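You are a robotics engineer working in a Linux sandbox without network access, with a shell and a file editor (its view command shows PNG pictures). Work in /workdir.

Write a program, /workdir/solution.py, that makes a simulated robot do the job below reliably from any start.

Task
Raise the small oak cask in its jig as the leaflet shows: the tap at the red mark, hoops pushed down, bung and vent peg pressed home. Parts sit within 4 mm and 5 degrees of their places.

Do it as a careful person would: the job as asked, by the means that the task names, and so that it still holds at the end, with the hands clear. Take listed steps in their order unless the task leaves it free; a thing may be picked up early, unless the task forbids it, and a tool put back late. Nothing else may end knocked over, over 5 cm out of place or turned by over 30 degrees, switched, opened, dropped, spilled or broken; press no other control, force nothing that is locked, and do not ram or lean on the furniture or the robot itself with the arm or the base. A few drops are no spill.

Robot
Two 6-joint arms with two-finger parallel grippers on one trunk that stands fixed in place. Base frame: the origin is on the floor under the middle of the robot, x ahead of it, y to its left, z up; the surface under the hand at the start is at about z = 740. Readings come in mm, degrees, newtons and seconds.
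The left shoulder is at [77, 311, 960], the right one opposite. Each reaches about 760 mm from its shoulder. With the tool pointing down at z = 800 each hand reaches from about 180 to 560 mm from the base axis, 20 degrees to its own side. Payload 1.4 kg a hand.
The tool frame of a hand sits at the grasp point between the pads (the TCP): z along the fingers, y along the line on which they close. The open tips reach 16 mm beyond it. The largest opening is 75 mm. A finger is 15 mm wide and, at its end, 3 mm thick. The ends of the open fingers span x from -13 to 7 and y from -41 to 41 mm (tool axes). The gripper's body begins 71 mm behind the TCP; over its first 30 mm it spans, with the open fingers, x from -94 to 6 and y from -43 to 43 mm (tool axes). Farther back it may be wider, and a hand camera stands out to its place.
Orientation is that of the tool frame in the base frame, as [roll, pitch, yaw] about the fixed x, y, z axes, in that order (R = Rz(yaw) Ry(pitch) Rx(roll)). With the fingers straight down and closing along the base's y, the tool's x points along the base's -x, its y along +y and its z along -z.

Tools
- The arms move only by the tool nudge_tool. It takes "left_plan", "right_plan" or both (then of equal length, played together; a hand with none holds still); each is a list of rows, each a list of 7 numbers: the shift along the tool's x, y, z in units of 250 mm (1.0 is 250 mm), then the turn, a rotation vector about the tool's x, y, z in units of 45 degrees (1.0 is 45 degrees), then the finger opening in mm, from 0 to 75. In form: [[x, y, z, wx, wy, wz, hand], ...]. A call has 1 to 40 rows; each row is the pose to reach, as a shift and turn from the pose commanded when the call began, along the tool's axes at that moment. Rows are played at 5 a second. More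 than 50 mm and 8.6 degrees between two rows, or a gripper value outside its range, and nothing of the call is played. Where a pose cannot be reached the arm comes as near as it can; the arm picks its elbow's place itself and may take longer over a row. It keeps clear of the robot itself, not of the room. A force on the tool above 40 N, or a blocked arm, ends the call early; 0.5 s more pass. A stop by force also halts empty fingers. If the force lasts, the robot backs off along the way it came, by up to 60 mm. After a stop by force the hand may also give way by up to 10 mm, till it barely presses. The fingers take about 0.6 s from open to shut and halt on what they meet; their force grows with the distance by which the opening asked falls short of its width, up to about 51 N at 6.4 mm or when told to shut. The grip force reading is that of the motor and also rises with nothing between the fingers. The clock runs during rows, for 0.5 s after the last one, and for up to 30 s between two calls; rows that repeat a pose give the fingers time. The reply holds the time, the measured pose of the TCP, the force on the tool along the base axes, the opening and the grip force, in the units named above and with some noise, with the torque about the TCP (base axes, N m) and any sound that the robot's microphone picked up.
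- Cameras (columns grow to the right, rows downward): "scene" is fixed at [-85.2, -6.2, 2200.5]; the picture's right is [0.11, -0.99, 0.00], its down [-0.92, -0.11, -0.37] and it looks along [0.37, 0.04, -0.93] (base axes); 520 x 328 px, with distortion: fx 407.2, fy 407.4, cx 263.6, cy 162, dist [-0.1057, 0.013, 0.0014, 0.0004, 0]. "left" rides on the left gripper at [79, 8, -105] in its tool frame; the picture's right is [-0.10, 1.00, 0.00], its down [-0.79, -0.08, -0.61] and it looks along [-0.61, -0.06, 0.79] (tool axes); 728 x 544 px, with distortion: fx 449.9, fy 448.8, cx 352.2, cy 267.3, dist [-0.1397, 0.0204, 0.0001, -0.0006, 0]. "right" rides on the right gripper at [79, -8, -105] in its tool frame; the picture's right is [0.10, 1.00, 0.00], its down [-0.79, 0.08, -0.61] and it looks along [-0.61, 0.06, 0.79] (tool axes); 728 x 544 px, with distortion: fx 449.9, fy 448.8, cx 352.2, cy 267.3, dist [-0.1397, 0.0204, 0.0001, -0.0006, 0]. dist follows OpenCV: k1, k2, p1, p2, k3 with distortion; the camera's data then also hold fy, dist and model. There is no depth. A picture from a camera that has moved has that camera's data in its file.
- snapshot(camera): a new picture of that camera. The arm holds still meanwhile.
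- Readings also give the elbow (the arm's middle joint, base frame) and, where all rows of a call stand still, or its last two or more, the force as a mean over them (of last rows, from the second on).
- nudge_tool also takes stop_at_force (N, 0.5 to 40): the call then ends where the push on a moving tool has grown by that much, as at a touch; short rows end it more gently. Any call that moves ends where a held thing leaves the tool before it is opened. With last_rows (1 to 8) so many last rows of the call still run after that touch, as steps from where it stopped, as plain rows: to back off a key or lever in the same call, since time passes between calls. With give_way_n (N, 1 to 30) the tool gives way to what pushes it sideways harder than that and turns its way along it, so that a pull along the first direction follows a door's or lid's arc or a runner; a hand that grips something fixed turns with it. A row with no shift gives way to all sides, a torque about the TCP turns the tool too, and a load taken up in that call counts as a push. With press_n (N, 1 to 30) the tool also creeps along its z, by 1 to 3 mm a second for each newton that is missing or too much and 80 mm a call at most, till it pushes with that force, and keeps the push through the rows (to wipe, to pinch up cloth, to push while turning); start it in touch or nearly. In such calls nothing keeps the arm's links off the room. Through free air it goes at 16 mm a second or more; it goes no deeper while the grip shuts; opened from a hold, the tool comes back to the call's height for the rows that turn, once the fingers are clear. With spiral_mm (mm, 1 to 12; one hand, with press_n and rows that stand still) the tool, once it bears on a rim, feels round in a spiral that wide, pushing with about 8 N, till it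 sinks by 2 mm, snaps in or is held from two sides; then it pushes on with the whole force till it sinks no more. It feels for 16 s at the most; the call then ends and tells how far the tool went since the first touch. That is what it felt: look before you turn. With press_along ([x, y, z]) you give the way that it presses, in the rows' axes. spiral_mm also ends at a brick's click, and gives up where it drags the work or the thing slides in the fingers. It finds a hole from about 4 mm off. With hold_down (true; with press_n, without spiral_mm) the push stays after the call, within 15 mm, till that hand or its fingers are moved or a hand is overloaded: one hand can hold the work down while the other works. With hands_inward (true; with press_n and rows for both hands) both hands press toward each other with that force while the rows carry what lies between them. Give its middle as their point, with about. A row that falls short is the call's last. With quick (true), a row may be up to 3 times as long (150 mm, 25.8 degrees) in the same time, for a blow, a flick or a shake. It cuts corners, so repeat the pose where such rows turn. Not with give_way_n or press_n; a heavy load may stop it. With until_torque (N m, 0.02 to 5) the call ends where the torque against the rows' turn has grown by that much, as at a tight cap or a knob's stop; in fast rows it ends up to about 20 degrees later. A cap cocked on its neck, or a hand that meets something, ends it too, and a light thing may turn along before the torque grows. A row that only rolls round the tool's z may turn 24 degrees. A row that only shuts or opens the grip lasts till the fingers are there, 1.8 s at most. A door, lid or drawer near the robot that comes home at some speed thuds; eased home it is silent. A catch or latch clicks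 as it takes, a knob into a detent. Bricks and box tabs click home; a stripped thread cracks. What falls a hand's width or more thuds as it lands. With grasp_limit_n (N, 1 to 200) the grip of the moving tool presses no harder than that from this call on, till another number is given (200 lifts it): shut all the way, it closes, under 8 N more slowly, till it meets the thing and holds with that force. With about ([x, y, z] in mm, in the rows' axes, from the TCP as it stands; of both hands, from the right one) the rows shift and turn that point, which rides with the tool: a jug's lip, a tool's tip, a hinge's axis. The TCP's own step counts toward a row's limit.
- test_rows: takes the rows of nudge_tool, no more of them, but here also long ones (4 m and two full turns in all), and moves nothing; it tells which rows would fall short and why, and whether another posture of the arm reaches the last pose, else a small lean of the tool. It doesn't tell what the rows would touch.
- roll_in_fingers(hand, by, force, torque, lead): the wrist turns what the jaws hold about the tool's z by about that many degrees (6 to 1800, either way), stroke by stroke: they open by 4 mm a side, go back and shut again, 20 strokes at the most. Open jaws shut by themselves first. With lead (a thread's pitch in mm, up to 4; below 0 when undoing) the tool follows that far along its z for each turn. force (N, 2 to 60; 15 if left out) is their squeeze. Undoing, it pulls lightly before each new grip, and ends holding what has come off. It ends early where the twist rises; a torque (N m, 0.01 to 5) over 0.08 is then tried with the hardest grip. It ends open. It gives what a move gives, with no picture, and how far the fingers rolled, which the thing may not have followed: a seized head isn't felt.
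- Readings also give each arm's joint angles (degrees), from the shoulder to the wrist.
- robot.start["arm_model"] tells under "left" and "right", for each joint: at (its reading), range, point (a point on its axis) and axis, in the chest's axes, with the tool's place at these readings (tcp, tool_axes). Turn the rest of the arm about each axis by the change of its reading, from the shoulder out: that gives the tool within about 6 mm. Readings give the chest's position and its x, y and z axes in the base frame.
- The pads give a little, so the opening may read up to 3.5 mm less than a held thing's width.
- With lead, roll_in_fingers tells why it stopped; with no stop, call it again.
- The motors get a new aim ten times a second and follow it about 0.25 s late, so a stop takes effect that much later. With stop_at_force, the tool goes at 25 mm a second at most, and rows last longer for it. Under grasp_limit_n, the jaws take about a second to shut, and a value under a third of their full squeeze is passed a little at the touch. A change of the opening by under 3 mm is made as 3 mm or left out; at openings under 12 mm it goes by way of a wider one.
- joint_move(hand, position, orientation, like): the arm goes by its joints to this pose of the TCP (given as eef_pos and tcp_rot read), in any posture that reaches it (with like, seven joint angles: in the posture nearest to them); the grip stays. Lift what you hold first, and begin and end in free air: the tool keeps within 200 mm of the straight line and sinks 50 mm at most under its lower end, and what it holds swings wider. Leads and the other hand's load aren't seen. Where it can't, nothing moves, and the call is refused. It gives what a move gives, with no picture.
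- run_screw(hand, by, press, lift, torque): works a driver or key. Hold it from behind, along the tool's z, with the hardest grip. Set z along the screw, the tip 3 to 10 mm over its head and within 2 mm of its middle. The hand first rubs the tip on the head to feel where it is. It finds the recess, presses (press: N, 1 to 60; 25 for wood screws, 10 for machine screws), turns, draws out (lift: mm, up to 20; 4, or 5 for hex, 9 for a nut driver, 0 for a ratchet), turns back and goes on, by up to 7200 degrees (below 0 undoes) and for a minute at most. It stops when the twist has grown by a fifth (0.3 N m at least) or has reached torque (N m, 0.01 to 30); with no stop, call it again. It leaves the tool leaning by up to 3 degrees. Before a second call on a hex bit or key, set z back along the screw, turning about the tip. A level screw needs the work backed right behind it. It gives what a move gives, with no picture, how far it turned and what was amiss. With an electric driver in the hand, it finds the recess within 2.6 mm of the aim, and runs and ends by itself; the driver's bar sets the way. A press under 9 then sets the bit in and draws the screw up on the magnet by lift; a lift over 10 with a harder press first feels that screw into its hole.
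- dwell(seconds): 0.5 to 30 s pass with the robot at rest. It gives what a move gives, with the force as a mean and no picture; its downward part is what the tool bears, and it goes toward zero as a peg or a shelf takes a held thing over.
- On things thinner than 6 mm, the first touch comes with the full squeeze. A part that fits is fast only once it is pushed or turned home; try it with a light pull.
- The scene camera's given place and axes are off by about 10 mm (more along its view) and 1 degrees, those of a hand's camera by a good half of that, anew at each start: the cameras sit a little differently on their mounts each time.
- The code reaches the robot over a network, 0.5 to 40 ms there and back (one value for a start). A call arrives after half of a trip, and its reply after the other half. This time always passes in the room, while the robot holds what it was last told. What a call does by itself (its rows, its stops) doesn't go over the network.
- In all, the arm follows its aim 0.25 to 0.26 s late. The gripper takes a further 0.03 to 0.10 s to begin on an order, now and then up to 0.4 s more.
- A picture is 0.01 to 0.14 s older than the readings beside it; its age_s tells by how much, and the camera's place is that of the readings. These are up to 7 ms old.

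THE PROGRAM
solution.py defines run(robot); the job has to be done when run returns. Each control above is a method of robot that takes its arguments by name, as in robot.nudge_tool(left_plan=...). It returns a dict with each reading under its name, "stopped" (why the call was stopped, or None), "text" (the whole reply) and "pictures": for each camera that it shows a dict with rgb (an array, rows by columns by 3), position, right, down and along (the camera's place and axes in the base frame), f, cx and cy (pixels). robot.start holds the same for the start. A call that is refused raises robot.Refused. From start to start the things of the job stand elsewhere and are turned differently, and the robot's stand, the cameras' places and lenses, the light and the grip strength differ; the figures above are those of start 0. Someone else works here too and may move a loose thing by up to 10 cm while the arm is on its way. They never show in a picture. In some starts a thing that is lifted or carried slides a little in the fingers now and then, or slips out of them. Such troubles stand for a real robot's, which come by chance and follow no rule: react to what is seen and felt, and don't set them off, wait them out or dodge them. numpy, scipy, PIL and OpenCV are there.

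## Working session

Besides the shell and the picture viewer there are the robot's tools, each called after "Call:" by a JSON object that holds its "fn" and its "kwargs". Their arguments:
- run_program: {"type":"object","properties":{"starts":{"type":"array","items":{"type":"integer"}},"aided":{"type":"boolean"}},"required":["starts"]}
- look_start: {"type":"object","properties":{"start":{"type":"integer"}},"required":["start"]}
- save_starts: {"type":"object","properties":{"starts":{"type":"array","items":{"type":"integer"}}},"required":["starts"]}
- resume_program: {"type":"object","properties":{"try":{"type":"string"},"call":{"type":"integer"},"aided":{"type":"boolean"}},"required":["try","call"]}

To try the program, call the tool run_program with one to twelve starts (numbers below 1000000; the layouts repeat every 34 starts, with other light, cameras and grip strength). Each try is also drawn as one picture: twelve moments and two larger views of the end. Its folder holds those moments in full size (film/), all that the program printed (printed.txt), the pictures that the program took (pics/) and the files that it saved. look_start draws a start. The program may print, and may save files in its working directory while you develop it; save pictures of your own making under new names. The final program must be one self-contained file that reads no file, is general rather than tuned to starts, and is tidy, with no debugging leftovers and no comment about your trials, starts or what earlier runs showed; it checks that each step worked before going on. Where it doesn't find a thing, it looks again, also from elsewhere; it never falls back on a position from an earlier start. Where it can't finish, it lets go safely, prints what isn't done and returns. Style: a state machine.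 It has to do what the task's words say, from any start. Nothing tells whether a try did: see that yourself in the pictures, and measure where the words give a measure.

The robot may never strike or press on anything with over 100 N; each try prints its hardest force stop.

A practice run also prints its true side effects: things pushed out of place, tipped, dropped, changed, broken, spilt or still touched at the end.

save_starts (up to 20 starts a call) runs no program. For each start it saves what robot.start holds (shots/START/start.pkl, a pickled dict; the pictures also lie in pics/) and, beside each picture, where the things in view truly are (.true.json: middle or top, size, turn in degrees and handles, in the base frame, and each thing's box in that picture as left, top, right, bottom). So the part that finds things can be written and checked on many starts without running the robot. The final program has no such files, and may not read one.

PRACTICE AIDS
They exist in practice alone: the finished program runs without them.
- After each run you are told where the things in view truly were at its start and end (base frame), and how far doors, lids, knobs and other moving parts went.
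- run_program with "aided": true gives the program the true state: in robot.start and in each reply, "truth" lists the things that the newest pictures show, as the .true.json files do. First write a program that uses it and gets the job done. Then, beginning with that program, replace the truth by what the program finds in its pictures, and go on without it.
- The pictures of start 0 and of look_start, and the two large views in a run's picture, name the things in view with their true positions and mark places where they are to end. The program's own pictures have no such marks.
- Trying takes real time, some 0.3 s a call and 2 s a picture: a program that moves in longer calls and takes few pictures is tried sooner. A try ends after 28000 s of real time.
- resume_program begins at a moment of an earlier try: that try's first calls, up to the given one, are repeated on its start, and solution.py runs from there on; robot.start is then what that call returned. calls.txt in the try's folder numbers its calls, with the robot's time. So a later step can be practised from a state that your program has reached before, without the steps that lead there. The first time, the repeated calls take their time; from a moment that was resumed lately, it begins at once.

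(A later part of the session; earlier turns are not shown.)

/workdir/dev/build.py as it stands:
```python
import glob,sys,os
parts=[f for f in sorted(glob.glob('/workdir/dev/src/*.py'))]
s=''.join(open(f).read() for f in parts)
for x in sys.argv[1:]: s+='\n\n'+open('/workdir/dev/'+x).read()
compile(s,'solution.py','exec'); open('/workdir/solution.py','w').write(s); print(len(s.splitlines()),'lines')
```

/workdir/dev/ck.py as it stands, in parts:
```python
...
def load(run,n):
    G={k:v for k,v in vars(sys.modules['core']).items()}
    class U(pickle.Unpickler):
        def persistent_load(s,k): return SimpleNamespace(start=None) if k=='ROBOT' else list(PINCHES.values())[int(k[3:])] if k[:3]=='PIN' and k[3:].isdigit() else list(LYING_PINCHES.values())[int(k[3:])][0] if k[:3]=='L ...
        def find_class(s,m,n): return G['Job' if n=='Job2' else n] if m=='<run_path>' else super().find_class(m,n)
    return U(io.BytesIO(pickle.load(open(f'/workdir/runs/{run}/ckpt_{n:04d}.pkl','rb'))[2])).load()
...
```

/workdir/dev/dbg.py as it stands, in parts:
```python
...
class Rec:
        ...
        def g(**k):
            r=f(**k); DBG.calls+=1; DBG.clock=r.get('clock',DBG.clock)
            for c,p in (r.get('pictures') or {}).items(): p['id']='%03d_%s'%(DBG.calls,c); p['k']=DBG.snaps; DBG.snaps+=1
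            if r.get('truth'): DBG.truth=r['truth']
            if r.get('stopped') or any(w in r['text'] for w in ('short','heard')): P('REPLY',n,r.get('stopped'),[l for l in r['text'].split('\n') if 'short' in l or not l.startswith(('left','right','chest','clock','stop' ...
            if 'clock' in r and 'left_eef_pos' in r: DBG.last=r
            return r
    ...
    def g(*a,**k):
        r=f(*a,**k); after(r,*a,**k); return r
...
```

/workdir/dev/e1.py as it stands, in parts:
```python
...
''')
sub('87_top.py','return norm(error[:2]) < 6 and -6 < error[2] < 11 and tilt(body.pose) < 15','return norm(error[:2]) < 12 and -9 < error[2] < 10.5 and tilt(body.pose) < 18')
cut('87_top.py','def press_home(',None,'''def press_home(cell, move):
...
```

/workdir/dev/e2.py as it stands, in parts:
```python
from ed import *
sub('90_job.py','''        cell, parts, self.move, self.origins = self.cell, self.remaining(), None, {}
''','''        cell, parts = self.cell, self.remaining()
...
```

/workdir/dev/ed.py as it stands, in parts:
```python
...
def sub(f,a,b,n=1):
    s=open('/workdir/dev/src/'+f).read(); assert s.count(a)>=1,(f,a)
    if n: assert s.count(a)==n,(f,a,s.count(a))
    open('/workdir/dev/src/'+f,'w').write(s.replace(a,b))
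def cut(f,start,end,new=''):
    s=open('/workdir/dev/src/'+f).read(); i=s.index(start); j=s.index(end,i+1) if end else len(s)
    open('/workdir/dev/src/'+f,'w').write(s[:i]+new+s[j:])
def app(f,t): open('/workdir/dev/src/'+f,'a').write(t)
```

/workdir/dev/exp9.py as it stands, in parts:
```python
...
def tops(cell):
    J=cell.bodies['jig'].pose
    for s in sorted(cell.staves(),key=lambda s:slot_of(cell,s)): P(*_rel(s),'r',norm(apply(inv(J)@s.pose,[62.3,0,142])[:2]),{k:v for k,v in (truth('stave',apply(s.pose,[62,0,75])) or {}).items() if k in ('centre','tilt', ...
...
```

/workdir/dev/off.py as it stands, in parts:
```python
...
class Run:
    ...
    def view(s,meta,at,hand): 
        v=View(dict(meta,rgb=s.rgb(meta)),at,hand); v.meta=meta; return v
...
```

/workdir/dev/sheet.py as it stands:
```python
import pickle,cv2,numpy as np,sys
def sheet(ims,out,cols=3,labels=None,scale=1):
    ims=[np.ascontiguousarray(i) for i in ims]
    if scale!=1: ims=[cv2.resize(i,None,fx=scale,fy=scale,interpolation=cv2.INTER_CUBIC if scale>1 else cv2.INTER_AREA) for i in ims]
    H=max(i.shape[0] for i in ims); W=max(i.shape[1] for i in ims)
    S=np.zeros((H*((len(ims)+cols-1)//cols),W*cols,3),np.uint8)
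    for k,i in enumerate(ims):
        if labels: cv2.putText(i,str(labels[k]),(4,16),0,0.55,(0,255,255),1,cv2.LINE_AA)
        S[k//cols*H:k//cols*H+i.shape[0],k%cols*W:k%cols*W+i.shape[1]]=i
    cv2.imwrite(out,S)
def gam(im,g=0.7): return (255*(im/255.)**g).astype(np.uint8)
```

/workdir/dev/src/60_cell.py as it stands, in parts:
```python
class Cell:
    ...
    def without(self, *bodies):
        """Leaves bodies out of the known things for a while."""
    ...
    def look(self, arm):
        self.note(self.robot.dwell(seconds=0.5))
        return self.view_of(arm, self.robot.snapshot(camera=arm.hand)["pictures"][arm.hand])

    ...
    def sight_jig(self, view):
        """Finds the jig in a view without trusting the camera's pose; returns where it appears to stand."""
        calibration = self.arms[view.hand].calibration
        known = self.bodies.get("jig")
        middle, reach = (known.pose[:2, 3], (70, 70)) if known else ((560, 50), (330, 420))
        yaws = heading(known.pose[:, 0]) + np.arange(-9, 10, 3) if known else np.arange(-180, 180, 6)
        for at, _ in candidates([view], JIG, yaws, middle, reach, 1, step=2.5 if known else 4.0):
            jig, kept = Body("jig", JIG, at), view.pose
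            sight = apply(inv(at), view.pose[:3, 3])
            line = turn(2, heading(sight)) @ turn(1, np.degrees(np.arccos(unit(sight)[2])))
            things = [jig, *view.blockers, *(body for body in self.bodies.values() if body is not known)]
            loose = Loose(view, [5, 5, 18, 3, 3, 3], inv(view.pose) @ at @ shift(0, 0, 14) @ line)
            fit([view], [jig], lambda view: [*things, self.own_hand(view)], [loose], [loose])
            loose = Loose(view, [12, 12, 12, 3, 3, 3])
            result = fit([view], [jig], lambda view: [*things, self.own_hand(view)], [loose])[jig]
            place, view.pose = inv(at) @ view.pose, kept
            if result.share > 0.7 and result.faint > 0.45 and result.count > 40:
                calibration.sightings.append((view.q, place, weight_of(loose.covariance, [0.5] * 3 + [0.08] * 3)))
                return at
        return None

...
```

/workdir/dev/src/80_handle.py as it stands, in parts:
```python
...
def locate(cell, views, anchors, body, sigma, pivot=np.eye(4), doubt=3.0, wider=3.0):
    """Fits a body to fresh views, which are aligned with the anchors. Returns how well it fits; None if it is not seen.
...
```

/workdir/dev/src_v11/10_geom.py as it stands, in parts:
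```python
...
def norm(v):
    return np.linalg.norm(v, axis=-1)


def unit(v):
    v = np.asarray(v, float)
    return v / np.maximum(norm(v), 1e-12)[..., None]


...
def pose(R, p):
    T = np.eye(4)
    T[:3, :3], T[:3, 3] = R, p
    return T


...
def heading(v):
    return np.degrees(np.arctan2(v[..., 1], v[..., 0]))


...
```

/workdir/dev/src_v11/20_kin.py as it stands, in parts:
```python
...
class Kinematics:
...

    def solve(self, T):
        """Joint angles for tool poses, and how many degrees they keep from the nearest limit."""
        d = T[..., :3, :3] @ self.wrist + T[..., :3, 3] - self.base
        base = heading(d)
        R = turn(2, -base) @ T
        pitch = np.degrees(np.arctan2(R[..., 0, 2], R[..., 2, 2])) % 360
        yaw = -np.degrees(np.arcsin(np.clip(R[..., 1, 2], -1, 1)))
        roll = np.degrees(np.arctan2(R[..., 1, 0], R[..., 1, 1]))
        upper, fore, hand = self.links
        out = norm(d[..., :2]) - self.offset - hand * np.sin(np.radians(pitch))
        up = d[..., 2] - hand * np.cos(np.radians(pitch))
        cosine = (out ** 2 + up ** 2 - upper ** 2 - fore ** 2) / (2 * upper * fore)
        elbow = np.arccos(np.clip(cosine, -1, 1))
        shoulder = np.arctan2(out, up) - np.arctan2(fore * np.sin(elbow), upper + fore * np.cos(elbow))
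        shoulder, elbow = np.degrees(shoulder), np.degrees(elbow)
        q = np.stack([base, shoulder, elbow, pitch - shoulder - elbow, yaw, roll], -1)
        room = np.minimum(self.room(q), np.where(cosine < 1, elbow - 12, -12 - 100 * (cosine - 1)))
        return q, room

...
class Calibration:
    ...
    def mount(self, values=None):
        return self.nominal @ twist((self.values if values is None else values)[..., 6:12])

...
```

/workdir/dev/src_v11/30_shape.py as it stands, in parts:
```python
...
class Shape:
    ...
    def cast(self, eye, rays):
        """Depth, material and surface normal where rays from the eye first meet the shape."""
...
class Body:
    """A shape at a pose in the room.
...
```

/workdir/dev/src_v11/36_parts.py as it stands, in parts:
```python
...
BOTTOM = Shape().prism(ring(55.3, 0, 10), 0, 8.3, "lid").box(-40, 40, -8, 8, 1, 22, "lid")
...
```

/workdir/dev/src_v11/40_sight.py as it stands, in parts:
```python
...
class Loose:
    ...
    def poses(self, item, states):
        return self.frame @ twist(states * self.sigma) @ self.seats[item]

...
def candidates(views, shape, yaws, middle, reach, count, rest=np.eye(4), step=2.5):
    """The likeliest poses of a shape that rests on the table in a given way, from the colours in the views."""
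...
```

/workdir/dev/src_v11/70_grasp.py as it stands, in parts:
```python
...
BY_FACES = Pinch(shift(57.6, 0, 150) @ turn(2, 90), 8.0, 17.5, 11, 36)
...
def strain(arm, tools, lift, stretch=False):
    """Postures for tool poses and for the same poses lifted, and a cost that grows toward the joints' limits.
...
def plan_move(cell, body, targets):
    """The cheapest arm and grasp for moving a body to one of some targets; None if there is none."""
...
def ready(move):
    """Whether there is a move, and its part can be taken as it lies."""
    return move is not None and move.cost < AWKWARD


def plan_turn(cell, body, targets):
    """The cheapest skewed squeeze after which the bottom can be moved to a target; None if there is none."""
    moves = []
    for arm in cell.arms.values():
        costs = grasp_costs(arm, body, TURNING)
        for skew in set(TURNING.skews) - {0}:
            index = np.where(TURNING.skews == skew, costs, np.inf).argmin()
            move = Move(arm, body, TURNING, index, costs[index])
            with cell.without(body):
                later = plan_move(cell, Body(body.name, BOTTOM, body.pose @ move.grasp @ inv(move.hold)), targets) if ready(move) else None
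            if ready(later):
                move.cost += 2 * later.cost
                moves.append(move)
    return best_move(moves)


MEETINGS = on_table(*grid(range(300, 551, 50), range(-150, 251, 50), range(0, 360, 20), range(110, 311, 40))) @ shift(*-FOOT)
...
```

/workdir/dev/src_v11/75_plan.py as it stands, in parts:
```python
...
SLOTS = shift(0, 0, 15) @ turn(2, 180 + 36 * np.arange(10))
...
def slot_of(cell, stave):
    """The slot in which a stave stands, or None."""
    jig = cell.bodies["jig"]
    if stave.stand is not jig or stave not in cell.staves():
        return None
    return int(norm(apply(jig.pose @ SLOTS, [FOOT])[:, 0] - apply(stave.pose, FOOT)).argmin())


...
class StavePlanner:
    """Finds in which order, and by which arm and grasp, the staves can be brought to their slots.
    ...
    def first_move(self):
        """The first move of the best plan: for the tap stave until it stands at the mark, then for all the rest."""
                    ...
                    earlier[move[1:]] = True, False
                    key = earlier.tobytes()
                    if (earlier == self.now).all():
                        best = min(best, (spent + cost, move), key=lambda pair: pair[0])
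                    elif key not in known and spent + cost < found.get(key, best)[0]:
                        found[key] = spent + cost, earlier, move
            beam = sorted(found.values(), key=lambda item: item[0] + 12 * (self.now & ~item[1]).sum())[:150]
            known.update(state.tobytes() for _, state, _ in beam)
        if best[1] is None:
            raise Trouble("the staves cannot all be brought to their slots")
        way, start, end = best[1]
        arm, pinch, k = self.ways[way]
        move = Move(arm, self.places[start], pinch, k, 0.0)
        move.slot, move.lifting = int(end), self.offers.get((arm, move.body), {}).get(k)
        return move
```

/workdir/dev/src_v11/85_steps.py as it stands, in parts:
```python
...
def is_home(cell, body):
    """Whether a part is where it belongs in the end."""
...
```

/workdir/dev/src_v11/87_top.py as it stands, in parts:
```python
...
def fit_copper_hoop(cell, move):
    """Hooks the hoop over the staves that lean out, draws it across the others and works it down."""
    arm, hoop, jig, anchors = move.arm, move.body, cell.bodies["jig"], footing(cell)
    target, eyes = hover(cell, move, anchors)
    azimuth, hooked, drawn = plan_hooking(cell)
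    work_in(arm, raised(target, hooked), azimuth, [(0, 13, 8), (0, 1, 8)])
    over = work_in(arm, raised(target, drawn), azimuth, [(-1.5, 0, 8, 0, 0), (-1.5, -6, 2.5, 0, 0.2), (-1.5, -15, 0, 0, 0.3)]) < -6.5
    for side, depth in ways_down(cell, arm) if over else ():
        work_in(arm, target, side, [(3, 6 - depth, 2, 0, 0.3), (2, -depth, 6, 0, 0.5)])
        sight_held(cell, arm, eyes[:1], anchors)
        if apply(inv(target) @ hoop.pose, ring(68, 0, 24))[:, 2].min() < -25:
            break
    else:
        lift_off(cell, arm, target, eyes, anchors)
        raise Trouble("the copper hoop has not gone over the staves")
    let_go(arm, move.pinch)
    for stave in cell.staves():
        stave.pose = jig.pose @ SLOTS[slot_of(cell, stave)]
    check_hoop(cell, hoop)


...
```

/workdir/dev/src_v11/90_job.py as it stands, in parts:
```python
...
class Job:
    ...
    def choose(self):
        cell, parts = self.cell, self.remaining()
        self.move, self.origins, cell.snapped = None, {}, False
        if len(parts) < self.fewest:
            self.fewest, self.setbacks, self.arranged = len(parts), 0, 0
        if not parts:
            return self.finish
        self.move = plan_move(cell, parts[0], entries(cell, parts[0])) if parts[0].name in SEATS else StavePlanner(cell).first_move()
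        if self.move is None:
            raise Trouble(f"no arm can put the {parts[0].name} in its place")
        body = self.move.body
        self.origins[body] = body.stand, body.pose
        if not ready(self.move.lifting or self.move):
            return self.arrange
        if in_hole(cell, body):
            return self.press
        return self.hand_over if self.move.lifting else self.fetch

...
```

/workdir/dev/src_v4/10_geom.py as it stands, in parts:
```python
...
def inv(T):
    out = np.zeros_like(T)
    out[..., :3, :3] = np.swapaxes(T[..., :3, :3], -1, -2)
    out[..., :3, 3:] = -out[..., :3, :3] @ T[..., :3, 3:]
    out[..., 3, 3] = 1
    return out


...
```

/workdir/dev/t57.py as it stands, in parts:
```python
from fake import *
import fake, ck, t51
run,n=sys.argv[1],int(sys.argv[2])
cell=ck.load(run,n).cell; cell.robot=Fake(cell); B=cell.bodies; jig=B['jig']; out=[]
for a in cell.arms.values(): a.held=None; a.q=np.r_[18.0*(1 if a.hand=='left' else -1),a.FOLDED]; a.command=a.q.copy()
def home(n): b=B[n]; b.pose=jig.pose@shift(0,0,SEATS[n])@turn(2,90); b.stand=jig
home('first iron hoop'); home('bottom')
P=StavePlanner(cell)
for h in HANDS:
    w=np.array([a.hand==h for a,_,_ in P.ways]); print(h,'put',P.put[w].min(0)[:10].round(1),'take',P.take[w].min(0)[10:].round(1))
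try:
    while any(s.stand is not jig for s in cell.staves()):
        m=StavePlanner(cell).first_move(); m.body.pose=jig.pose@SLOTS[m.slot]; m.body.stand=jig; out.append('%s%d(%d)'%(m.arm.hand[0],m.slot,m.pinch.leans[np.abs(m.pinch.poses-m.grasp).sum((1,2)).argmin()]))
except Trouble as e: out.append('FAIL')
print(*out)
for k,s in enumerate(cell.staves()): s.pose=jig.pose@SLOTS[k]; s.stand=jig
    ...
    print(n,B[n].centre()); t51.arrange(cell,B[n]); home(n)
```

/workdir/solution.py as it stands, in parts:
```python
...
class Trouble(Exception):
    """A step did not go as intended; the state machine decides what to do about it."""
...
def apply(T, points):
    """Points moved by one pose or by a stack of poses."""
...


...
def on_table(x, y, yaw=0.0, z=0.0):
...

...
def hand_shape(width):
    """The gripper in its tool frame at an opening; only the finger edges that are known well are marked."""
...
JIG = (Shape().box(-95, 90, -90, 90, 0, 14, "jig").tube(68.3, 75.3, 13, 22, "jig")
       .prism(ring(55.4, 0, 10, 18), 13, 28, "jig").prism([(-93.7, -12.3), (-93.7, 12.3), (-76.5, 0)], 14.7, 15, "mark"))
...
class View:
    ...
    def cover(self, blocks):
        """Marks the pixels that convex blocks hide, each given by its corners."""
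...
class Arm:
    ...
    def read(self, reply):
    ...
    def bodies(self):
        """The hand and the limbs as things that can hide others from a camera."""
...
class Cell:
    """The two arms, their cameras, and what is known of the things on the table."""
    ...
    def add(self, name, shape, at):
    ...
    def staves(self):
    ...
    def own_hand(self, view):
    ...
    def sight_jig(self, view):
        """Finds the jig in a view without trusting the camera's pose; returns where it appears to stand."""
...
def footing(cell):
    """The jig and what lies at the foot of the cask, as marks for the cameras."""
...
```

```bash
cd /workdir/dev; python - <<'E'
from ed import *
sub('75_plan.py','''        if best[1] is None:
            raise Trouble("the staves cannot all be brought to their slots")
''','''        if best[1] is None:
            return None
''')
app('75_plan.py','''

def stand_upright(cell):
    """Takes the staves in the jig to stand exactly in their slots."""
    for stave in cell.staves():
        if stave.stand is cell.bodies["jig"]:
            stave.pose = stave.stand.pose @ SLOTS[slot_of(cell, stave)]


def plan_stave(cell):
    """The next move of a stave, or None. If the staves that lean leave no way, the hand may brush them upright."""
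    move = StavePlanner(cell).first_move()
    if move is None:
        stand_upright(cell)
    return move or StavePlanner(cell).first_move()
''')
sub('87_top.py','''    for stave in cell.staves():
        stave.pose = jig.pose @ SLOTS[slot_of(cell, stave)]
''','''    stand_upright(cell)
''')
sub('87_top.py','''arm, hoop, jig, anchors = move.arm, move.body, cell.bodies["jig"], footing(cell)''','''arm, hoop, anchors = move.arm, move.body, footing(cell)''')
sub('90_job.py','else StavePlanner(cell).first_move()','else plan_stave(cell)')
E
python build.py dbg.py job.py; cat > t72.py <<'E'
from off import *
r=Run('054_start56'); st=pickle.load(open('/workdir/shots/22/start.pkl','rb')); cell=Cell(SimpleNamespace(start=st))
cell.add('jig',JIG,on_table(508,89,0))
for k in (2,5,8,16,21,24,27,30,59,61,63,65,86,88):
    meta,at,hand,sc=r.fits[k]['views'][0]; v=r.view(meta,at.copy(),hand); v.q=np.zeros(6); v.fingers=hand_shape(75); v.blockers=[]
    v.cover(apply(cell.own_hand(v).pose,v.fingers.corners[:64].reshape(8,8,3)))
    a=cell.sight_jig(v); s=cell.arms[hand].calibration.sightings
    print(k,hand,a is not None,(at@inv(s[-1][1]))[:3,3].round(1) if a is not None else '',r.fits[k+1]['B'][r.fits[k+1]['bodies'][0]][3][:3,3].round(1))
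E
python t72.py; python build.py; cd ..; awk 'length>135{print FILENAME": "FNR": "length}' dev/src/*.py; python - <<'E'
import ast,re,collections
s=open('/workdir/solution.py').read(); t=ast.parse(s)
words=collections.Counter(re.findall(r'[A-Za-z_]\w*',s))
for n in ast.walk(t):
    if isinstance(n,(ast.FunctionDef,ast.ClassDef)) and words[n.name]<2: print('unused def',n.name)
    if isinstance(n,(ast.Import,ast.ImportFrom)):
        for a in n.names:
            if words[(a.asname or a.name).split('.')[0]]<2: print('unused import',a.name)
    if isinstance(n,ast.FunctionDef):
        loads={x.id for x in ast.walk(n) if isinstance(x,ast.Name) and isinstance(x.ctx,ast.Load)}
        for a in n.args.args:
            if a.arg not in loads and a.arg!='self': print('unused arg',n.name,a.arg)
        for x in ast.walk(n):
            if isinstance(x,ast.Name) and isinstance(x.ctx,ast.Store) and x.id not in loads and x.id!='_': print('unused var',n.name,x.id)
    if isinstance(n,ast.Attribute) and isinstance(n.ctx,ast.Store) and words[n.attr]<2: print('unused attr',n.attr)
for n in t.body:
    if isinstance(n,ast.Assign):
        for x in ast.walk(n):
            if isinstance(x,ast.Name) and isinstance(x.ctx,ast.Store) and words[x.id]<2: print('unused const',x.id)
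E
sed -n 1,40p solution.py; grep -n -E "open\(|pickle|truth|print\(" solution.py
```

```text
3009 lines
2 left False  [479.6  94.1 731.6]
5 left True [481.6  87.4 733. ] [481.6  87.4 733. ]
8 left True [501.8  92.3 737.9] [501.8  92.3 737.9]
16 left True [505.5  89.  739.7] [505.5  89.  739.7]
21 right True [483.6  77.1 727.3] [483.5  77.  727.3]
24 right True [484.   83.6 727.7] [484.1  83.5 727.9]
27 right True [485.4  66.3 717.7] [486.6  66.1 723.6]
30 right True [484.5  64.9 718.1] [487.3  63.3 728.5]
59 right True [483.8  81.5 726.7] [483.6  81.2 727.1]
61 right True [485.5  80.8 723.2] [485.5  80.2 724.4]
63 right True [486.3  72.3 726.7] [486.2  72.5 727.3]
65 right True [485.9  62.1 723.8] [486.2  61.9 724.1]
86 right True [482.1  68.5 721.4] [482.4  69.1 722.1]
88 right True [485.4  75.6 724.3] [485.5  75.7 725.8]
2849 lines
dev/src/60_cell.py: 113: 141
dev/src/70_grasp.py: 103: 139
dev/src/70_grasp.py: 190: 139
dev/src/70_grasp.py: 219: 141
dev/src/80_handle.py: 139: 137
dev/src/85_steps.py: 42: 137
dev/src/85_steps.py: 64: 138
unused def jacobian
"""Raises the oak cask in its jig.

Lengths are mm and angles degrees unless a name says otherwise; poses are 4x4 matrices.
The file has five layers: geometry, arm models, shapes and vision, motion, and the job's state machine.
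"""
import itertools
from contextlib import contextmanager, suppress
from functools import lru_cache
from types import SimpleNamespace

import cv2
import numpy as np
from numpy.linalg import inv
from scipy import ndimage
from scipy.sparse.csgraph import dijkstra
from scipy.spatial import ConvexHull
from scipy.spatial.distance import cdist
from scipy.spatial.transform import Rotation

HANDS = ("left", "right")
TABLE = 740.0
UP = np.array([0.0, 0.0, 1.0])


class Trouble(Exception):
    """A step did not go as intended; the state machine decides what to do about it."""


# ---------------------------------------------------------------- geometry

def norm(v):
    return np.linalg.norm(v, axis=-1)


def unit(v):
    v = np.asarray(v, float)
    return v / np.maximum(norm(v), 1e-12)[..., None]


def off_table(points):
2700:                print(f"{state.__name__}: {trouble}")
2843:        print(f"Giving up: {self.trouble}. Not in place: {undone}.")
```

```bash
cd /workdir/dev; cat > t73.py <<'E'
from off import *
import core
r=Run('054_start56'); st=pickle.load(open('/workdir/shots/22/start.pkl','rb')); cell=Cell(SimpleNamespace(start=st))
print(r.fits[3]['res'])
f0=core.fit
def f(*a,**k):
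    x=f0(*a,**k); print('   ',[vars(v) for v in x.values()],a[3][0].state.round(2)); return x
core.fit=f; Cell.sight_jig.__globals__['fit']=f
for known in (0,1):
    if known: cell.add('jig',JIG,on_table(508,89,0))
    meta,at,hand,sc=r.fits[2]['views'][0]; v=r.view(meta,at.copy(),hand); v.q=np.zeros(6); v.fingers=hand_shape(75); v.blockers=[]
    v.cover(apply(cell.own_hand(v).pose,v.fingers.corners[:64].reshape(8,8,3)))
    a=cell.sight_jig(v); print(known,a)
E
python t73.py; sed -n 113p src/60_cell.py; sed -n '103p;190p;219p' src/70_grasp.py; sed -n 139p src/80_handle.py; sed -n '42p;64p' src/85_steps.py; grep -n jacobian *.py | head -3
```

```text
[{'share': np.float64(0.9654433012559742), 'faint': np.float64(0.8933059508823131), 'overall': np.float64(0.9201450737447102), 'count': 72}]
    [{'share': np.float64(0.9616717407624057), 'faint': np.float64(0.8956630663903336), 'overall': np.float64(0.9205609436040709), 'count': 76}] [ 0.12 -0.24  0.54 -0.69  0.88  0.41]
    [{'share': np.float64(0.9626543167884506), 'faint': np.float64(0.8958112729344003), 'overall': np.float64(0.9210798028636493), 'count': 77}] [ 0. -0. -0. -0. -0.  0.]
0 [[  1.   0.   0. 478.]
 [  0.   1.   0.  98.]
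 [  0.   0.   1. 740.]
 [  0.   0.   0.   1.]]
    [{'share': np.float64(0.5771965605690982), 'faint': np.float64(0.31237396376090903), 'overall': np.float64(0.38916045260318266), 'count': 94}] [-1.89  0.    2.87  1.8   0.71 -0.3 ]
    [{'share': np.float64(0.562593576046945), 'faint': np.float64(0.35043025622467777), 'overall': np.float64(0.4156738873307141), 'count': 94}] [ 0.71 -0.03  0.44  0.01 -0.34 -0.14]
1 None
        shown &= np.isinf(hand_shape(round(arm.opening)).cast(mount[:3, 3], unit(seen).reshape(-1, 3) @ mount[:3, :3].T)[0]).reshape(x.shape)
        spans = [cdist(shifts, points).max(1) for points in (tops[toward > -0.05], np.where(toward[:, None] > 0.3, 61 * unit(tops), tops))]
                later = plan_move(cell, Body(body.name, BOTTOM, body.pose @ move.grasp @ inv(move.hold)), targets) if ready(move) else None
    wanted = {k: strain(arm, MEETINGS @ BY_FACES.poses[k], BY_FACES.lift) for k in np.flatnonzero(np.isin(BY_FACES.leans, (20, 30, 40, 50)))}
        if not locate(cell, [view], anchors, body, sigma, pivot, doubt) or view.astray and not in_jig and body.stand is not cell.refound:
    if not locate(cell, [cell.look(arm)], anchors, body, [1, 1, 0.3, 0.3, 0.3, 1.5 * (body.shape is BOTTOM)]) or not is_home(cell, body):
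    for side, inward, down in ((0, 0.5, 1.6), (1.5, 0.9, 1.6), (1.5, 0.3, 3), (3.5, 1.4, 1.6), (3, 0.3, 3), (-2, 1.4, 2), (-1.5, 0.3, 4)):
exp2.py:26:        J=arm.kinematics.jacobian(arm.q); J[:3]/=1000; tau=J.T@np.r_[arm.force,r['left_moment']]
```

```bash
cd /workdir/dev; cat > t72.py <<'E'
from off import *
for n in (35,36,43,44,45,48,49,50,53):
    r=Run('054_start%d'%n); st=pickle.load(open('/workdir/shots/%d/start.pkl'%(n%34),'rb')); cell=Cell(SimpleNamespace(start=st)); out=[]
    ks=[k for k,f in enumerate(r.fits) if f['by']=='sight_jig'][::2]
    J=r.fits[ks[-1]+1]['B'][r.fits[ks[-1]+1]['bodies'][0]][3]; cell.add('jig',JIG,on_table(*J[:2,3],heading(J[:,0])))
    for k in ks:
        meta,at,hand,sc=r.fits[k]['views'][0]; v=r.view(meta,at.copy(),hand); v.q=np.zeros(6); v.fingers=hand_shape(75); v.blockers=[]
        v.cover(apply(cell.own_hand(v).pose,v.fingers.corners[:64].reshape(8,8,3)))
        a=cell.sight_jig(v); s=cell.arms[hand].calibration.sightings; o=r.fits[k+1]['res'][0]; old=o['share']>.7 and o['faint']>.45 and o['count']>40
        out.append('%d%d(%s)'%(old,a is not None,'%.1f'%norm((at@inv(s[-1][1]))[:3,3]-r.fits[k+1]['B'][r.fits[k+1]['bodies'][0]][3][:3,3]) if a is not None else '-'))
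    print(n,*out,flush=True)
E
time python t72.py
python - <<'E'
from ed import *
cut('20_kin.py','    def jacobian','    def solve')
sub('60_cell.py','''        shown &= np.isinf(hand_shape(round(arm.opening)).cast(mount[:3, 3], unit(seen).reshape(-1, 3) @ mount[:3, :3].T)[0]).reshape(x.shape)
''','''        rays = unit(seen).reshape(-1, 3) @ mount[:3, :3].T
        shown &= np.isinf(hand_shape(round(arm.opening)).cast(mount[:3, 3], rays)[0]).reshape(x.shape)
''')
sub('70_grasp.py','''        spans = [cdist(shifts, points).max(1) for points in (tops[toward > -0.05], np.where(toward[:, None] > 0.3, 61 * unit(tops), tops))]
''','''        hooked, drawn = tops[toward > -0.05], np.where(toward[:, None] > 0.3, 61 * unit(tops), tops)
        spans = [cdist(shifts, points).max(1) for points in (hooked, drawn)]
''')
sub('70_grasp.py','''            with cell.without(body):
                later = plan_move(cell, Body(body.name, BOTTOM, body.pose @ move.grasp @ inv(move.hold)), targets) if ready(move) else None
''','''            turned = Body(body.name, BOTTOM, body.pose @ move.grasp @ inv(move.hold))
            with cell.without(body):
                later = plan_move(cell, turned, targets) if ready(move) else None
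''')
sub('70_grasp.py','''    wanted = {k: strain(arm, MEETINGS @ BY_FACES.poses[k], BY_FACES.lift) for k in np.flatnonzero(np.isin(BY_FACES.leans, (20, 30, 40, 50)))}
''','''    wanted = {k: strain(arm, MEETINGS @ BY_FACES.poses[k], BY_FACES.lift)
              for k in np.flatnonzero(np.isin(BY_FACES.leans, (20, 30, 40, 50)))}
''')
sub('80_handle.py','''        if not locate(cell, [view], anchors, body, sigma, pivot, doubt) or view.astray and not in_jig and body.stand is not cell.refound:
''','''        found = locate(cell, [view], anchors, body, sigma, pivot, doubt)
        if not found or view.astray and not in_jig and body.stand is not cell.refound:
''')
sub('85_steps.py','''    if not locate(cell, [cell.look(arm)], anchors, body, [1, 1, 0.3, 0.3, 0.3, 1.5 * (body.shape is BOTTOM)]) or not is_home(cell, body):
''','''    found = locate(cell, [cell.look(arm)], anchors, body, [1, 1, 0.3, 0.3, 0.3, 1.5 * (body.shape is BOTTOM)])
    if not found or not is_home(cell, body):
''')
sub('85_steps.py','''(3.5, 1.4, 1.6), (3, 0.3, 3), (-2, 1.4, 2), (-1.5, 0.3, 4)):''','''(3.5, 1.4, 1.6), (3, 0.3, 3),
                               (-2, 1.4, 2), (-1.5, 0.3, 4)):''')
E
python build.py dbg.py job.py; cat core.py | head
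```

```text
35 11(0.1) 11(0.1) 11(0.0) 01(36.0) 11(0.1) 11(0.0) 11(0.1) 11(0.0) 11(0.1) 11(0.1) 11(0.5)
36 11(0.0) 11(0.2) 10(-) 10(-) 11(0.0) 11(2.8) 11(0.0) 11(0.0) 11(0.0) 11(0.0) 11(0.1)
43 11(0.0) 11(0.2) 01(29.3) 10(-) 11(0.0) 11(0.0) 11(0.0) 11(0.2) 11(0.0) 11(0.1) 11(0.0)
44 11(0.0) 11(0.1) 11(0.0) 11(0.2) 11(0.0) 01(38.4) 11(0.0) 11(0.0) 11(0.9) 11(0.1) 11(0.0)
45 10(-) 11(0.0) 11(0.0) 11(0.0) 11(0.0) 11(0.1) 11(0.5) 11(0.0) 11(0.0) 11(0.2) 11(0.1)
48 11(0.0) 11(28.1) 11(0.0) 11(0.0) 11(0.0) 11(0.1) 11(0.0) 01(46.5) 11(0.1) 11(0.1) 11(0.0)
49 11(0.4) 01(26.8) 11(0.1) 11(0.0) 11(0.0) 11(0.0) 11(0.1) 11(0.8) 11(0.1) 11(0.0) 11(0.0)
50 11(0.1) 11(0.0) 11(0.0) 11(0.0) 11(0.0) 11(0.0) 11(0.0) 11(0.0) 11(0.0) 11(0.1) 11(0.1)
53 11(0.0) 11(0.0) 11(0.1) 11(0.1) 11(0.0) 11(0.0) 11(0.0) 11(0.1) 11(0.0) 11(0.1) 11(0.4)
3011 lines
"""dev: load the source parts into this namespace"""
import glob as _g, os as _o, pickle, sys, time
for _f in sorted(_g.glob('/workdir/dev/src/*.py')):
    if not _o.path.basename(_f).startswith('99'): exec(compile(open(_f).read(),_f,'exec'))
np.set_printoptions(precision=2,suppress=True,linewidth=220)
sys.path.insert(0,'/workdir/dev')
from sheet import sheet, gam
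def overlay(view,bodies,scene,scale=1,crop=None,g=0.7,meas=True):
    im=gam(view.rgb[:,:,::-1],g); im=cv2.resize(im,None,fx=scale,fy=scale,interpolation=cv2.INTER_CUBIC); P=[]
    for b in bodies:
real	0m28.768s
user	0m28.288s
sys	0m0.737s
```

```bash
cd /workdir/dev; cat > t74.py <<'E'
from off import *
import core
f0=core.fit; last=[]
def f(*a,**k):
    x=f0(*a,**k); last[:]=[{k:round(float(u),2) for k,u in vars(v).items()} for v in x.values()]; return x
Cell.sight_jig.__globals__['fit']=f
for n,js in ((48,(0,1,2,7)),(36,(2,3)),(45,(0,)),(43,(2,3))):
    r=Run('054_start%d'%n); st=pickle.load(open('/workdir/shots/%d/start.pkl'%(n%34),'rb')); cell=Cell(SimpleNamespace(start=st)); out=[]
    ks=[k for k,f in enumerate(r.fits) if f['by']=='sight_jig'][::2]
    J=r.fits[ks[-1]+1]['B'][r.fits[ks[-1]+1]['bodies'][0]][3]; cell.add('jig',JIG,on_table(*J[:2,3],heading(J[:,0])))
    for j in js:
        k=ks[j]; meta,at,hand,sc=r.fits[k]['views'][0]; v=r.view(meta,at.copy(),hand); v.q=np.zeros(6); v.fingers=hand_shape(75); v.blockers=[]
        v.cover(apply(cell.own_hand(v).pose,v.fingers.corners[:64].reshape(8,8,3)))
        a=cell.sight_jig(v); s=cell.arms[hand].calibration.sightings; o=r.fits[k+1]['res'][0]; B=r.fits[k+1]['B'][r.fits[k+1]['bodies'][0]]
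        c=candidates([v],JIG,heading(J[:,0])+np.arange(-9,10,3),J[:2,3],(70,70),1)
        print(n,k,'old cand',r.fits[k]['B'][r.fits[k]['bodies'][0]][2][:2,3].round(),'new cand',c[0][0][:2,3].round(),'old',B[3][:3,3].round(),round(o['share'],2),round(o['faint'],2),'new',(at@inv(s[-1][1]))[:3,3].round() if a is not None else None,last)
E
python t74.py
```

```text
48 2 old cand [490.  86.] new cand [475.  77.] old [492.  85. 738.] 0.97 0.89 new [492.  85. 738.] [{'share': 0.97, 'faint': 0.89, 'overall': 0.92, 'count': 71.0}]
48 5 old cand [472.  68.] new cand [475.  77.] old [477.  84. 764.] 0.73 0.71 new [493.  83. 741.] [{'share': 0.94, 'faint': 0.9, 'overall': 0.92, 'count': 114.0}]
48 8 old cand [475.  72.] new cand [475.  77.] old [487.  80. 739.] 0.99 0.77 new [487.  80. 739.] [{'share': 0.99, 'faint': 0.77, 'overall': 0.85, 'count': 105.0}]
48 21 old cand [474.  66.] new cand [475.  77.] old [471.  73. 772.] 0.87 0.42 new [497.  95. 741.] [{'share': 0.97, 'faint': 0.91, 'overall': 0.93, 'count': 89.0}]
36 8 old cand [519.  64.] new cand [513.  54.] old [533.  80. 735.] 0.99 0.86 new None [{'share': 0.39, 'faint': 0.3, 'overall': 0.33, 'count': 107.0}]
36 11 old cand [520.  61.] new cand [513.  54.] old [539.  78. 741.] 0.97 0.83 new None [{'share': 0.29, 'faint': 0.31, 'overall': 0.31, 'count': 92.0}]
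45 2 old cand [482.  98.] new cand [480.  69.] old [484.  97. 732.] 0.97 0.88 new None [{'share': 0.56, 'faint': 0.38, 'overall': 0.44, 'count': 95.0}]
43 8 old cand [472.  75.] new cand [470.  85.] old [484.  91. 768.] 0.47 0.53 new [491.  97. 740.] [{'share': 0.98, 'faint': 0.72, 'overall': 0.81, 'count': 103.0}]
43 11 old cand [478.  86.] new cand [470.  85.] old [492. 102. 742.] 0.98 0.86 new None [{'share': 0.51, 'faint': 0.55, 'overall': 0.54, 'count': 94.0}]
```

```bash
cd /workdir/dev; python - <<'E'
from ed import *
sub('60_cell.py','(known.pose[:2, 3], (70, 70))','(known.pose[:2, 3], (170, 170))')
E
time python t72.py
```

```text
35 11(0.1) 11(0.1) 11(0.0) 01(36.0) 11(0.1) 11(0.0) 11(0.1) 11(0.0) 11(0.1) 11(0.1) 11(0.5)
36 11(0.0) 11(0.2) 11(0.0) 11(0.0) 11(0.0) 11(0.0) 11(0.0) 11(0.0) 11(0.0) 11(0.0) 11(0.1)
43 11(0.0) 11(0.2) 01(29.3) 11(0.0) 11(0.0) 11(0.0) 11(0.0) 11(0.2) 11(0.0) 11(0.1) 11(0.0)
44 11(0.0) 11(0.1) 11(0.0) 11(0.2) 11(0.0) 01(38.4) 11(0.0) 11(0.0) 11(0.9) 11(0.1) 11(0.0)
45 11(0.0) 11(0.0) 11(0.0) 11(0.1) 11(0.0) 11(0.1) 11(0.5) 11(0.0) 11(0.0) 11(0.2) 11(0.2)
48 11(0.0) 11(28.1) 11(0.0) 11(0.0) 11(0.0) 11(0.1) 11(0.0) 01(46.5) 11(0.2) 11(0.0) 11(0.0)
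49 11(0.5) 01(26.8) 11(0.0) 11(0.0) 11(0.1) 11(0.0) 11(0.1) 11(0.8) 11(0.1) 11(0.0) 11(0.0)
50 11(0.1) 11(0.0) 11(0.0) 11(0.0) 11(0.0) 11(0.0) 11(0.0) 11(0.0) 11(0.0) 11(0.0) 11(0.1)
53 11(0.0) 11(0.0) 11(0.1) 11(0.1) 11(0.0) 11(0.0) 11(0.0) 11(0.1) 11(0.0) 11(0.1) 11(0.4)
real	0m32.434s
user	0m32.309s
sys	0m0.759s
```

```bash
cd /workdir/dev; python build.py dbg.py job.py; timeout 200 python t57.py 054_start45 $(ls ../runs/054_start45/ckpt_* | head -1 | sed -E 's/.*_0*([0-9]+).pkl/\1/') | tail -12; python build.py; cp -r src src_v12; cp ../solution.py final_v12.py; python -c "
import runpy; g=runpy.run_path('/workdir/solution.py'); print(g['run'])"
```

```text
3011 lines
r0(35) r4(40) l5(60) l6(30) r3(30) l9(20) l8(15) l7(30) l2(55) l1(45)
copper hoop [ 690.66 -297.2   747.88]
  ready right 4.0 [ 690.66 -297.2   747.88]
second iron hoop [754.61 435.7  750.  ]
  turn False shove [-89. -16.] left lean 42.0 x [ 0.25 -0.95 -0.17] spot [-40.  -7.   2.] 1.5 8.9
  ready left 2.8 [665.98 420.07 750.  ]
head [ 620.36 -109.22  750.25]
  ready right 3.6 [ 620.36 -109.22  750.25]
bung [ 422.82 -454.72  761.03]
  ready right 2.9 [ 422.82 -454.72  761.03]
peg [ 464.07 -427.32  766.26]
  ready right 2.9 [ 464.07 -427.32  766.26]
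2851 lines
<function run at 0x7f98f53a25c0>
```

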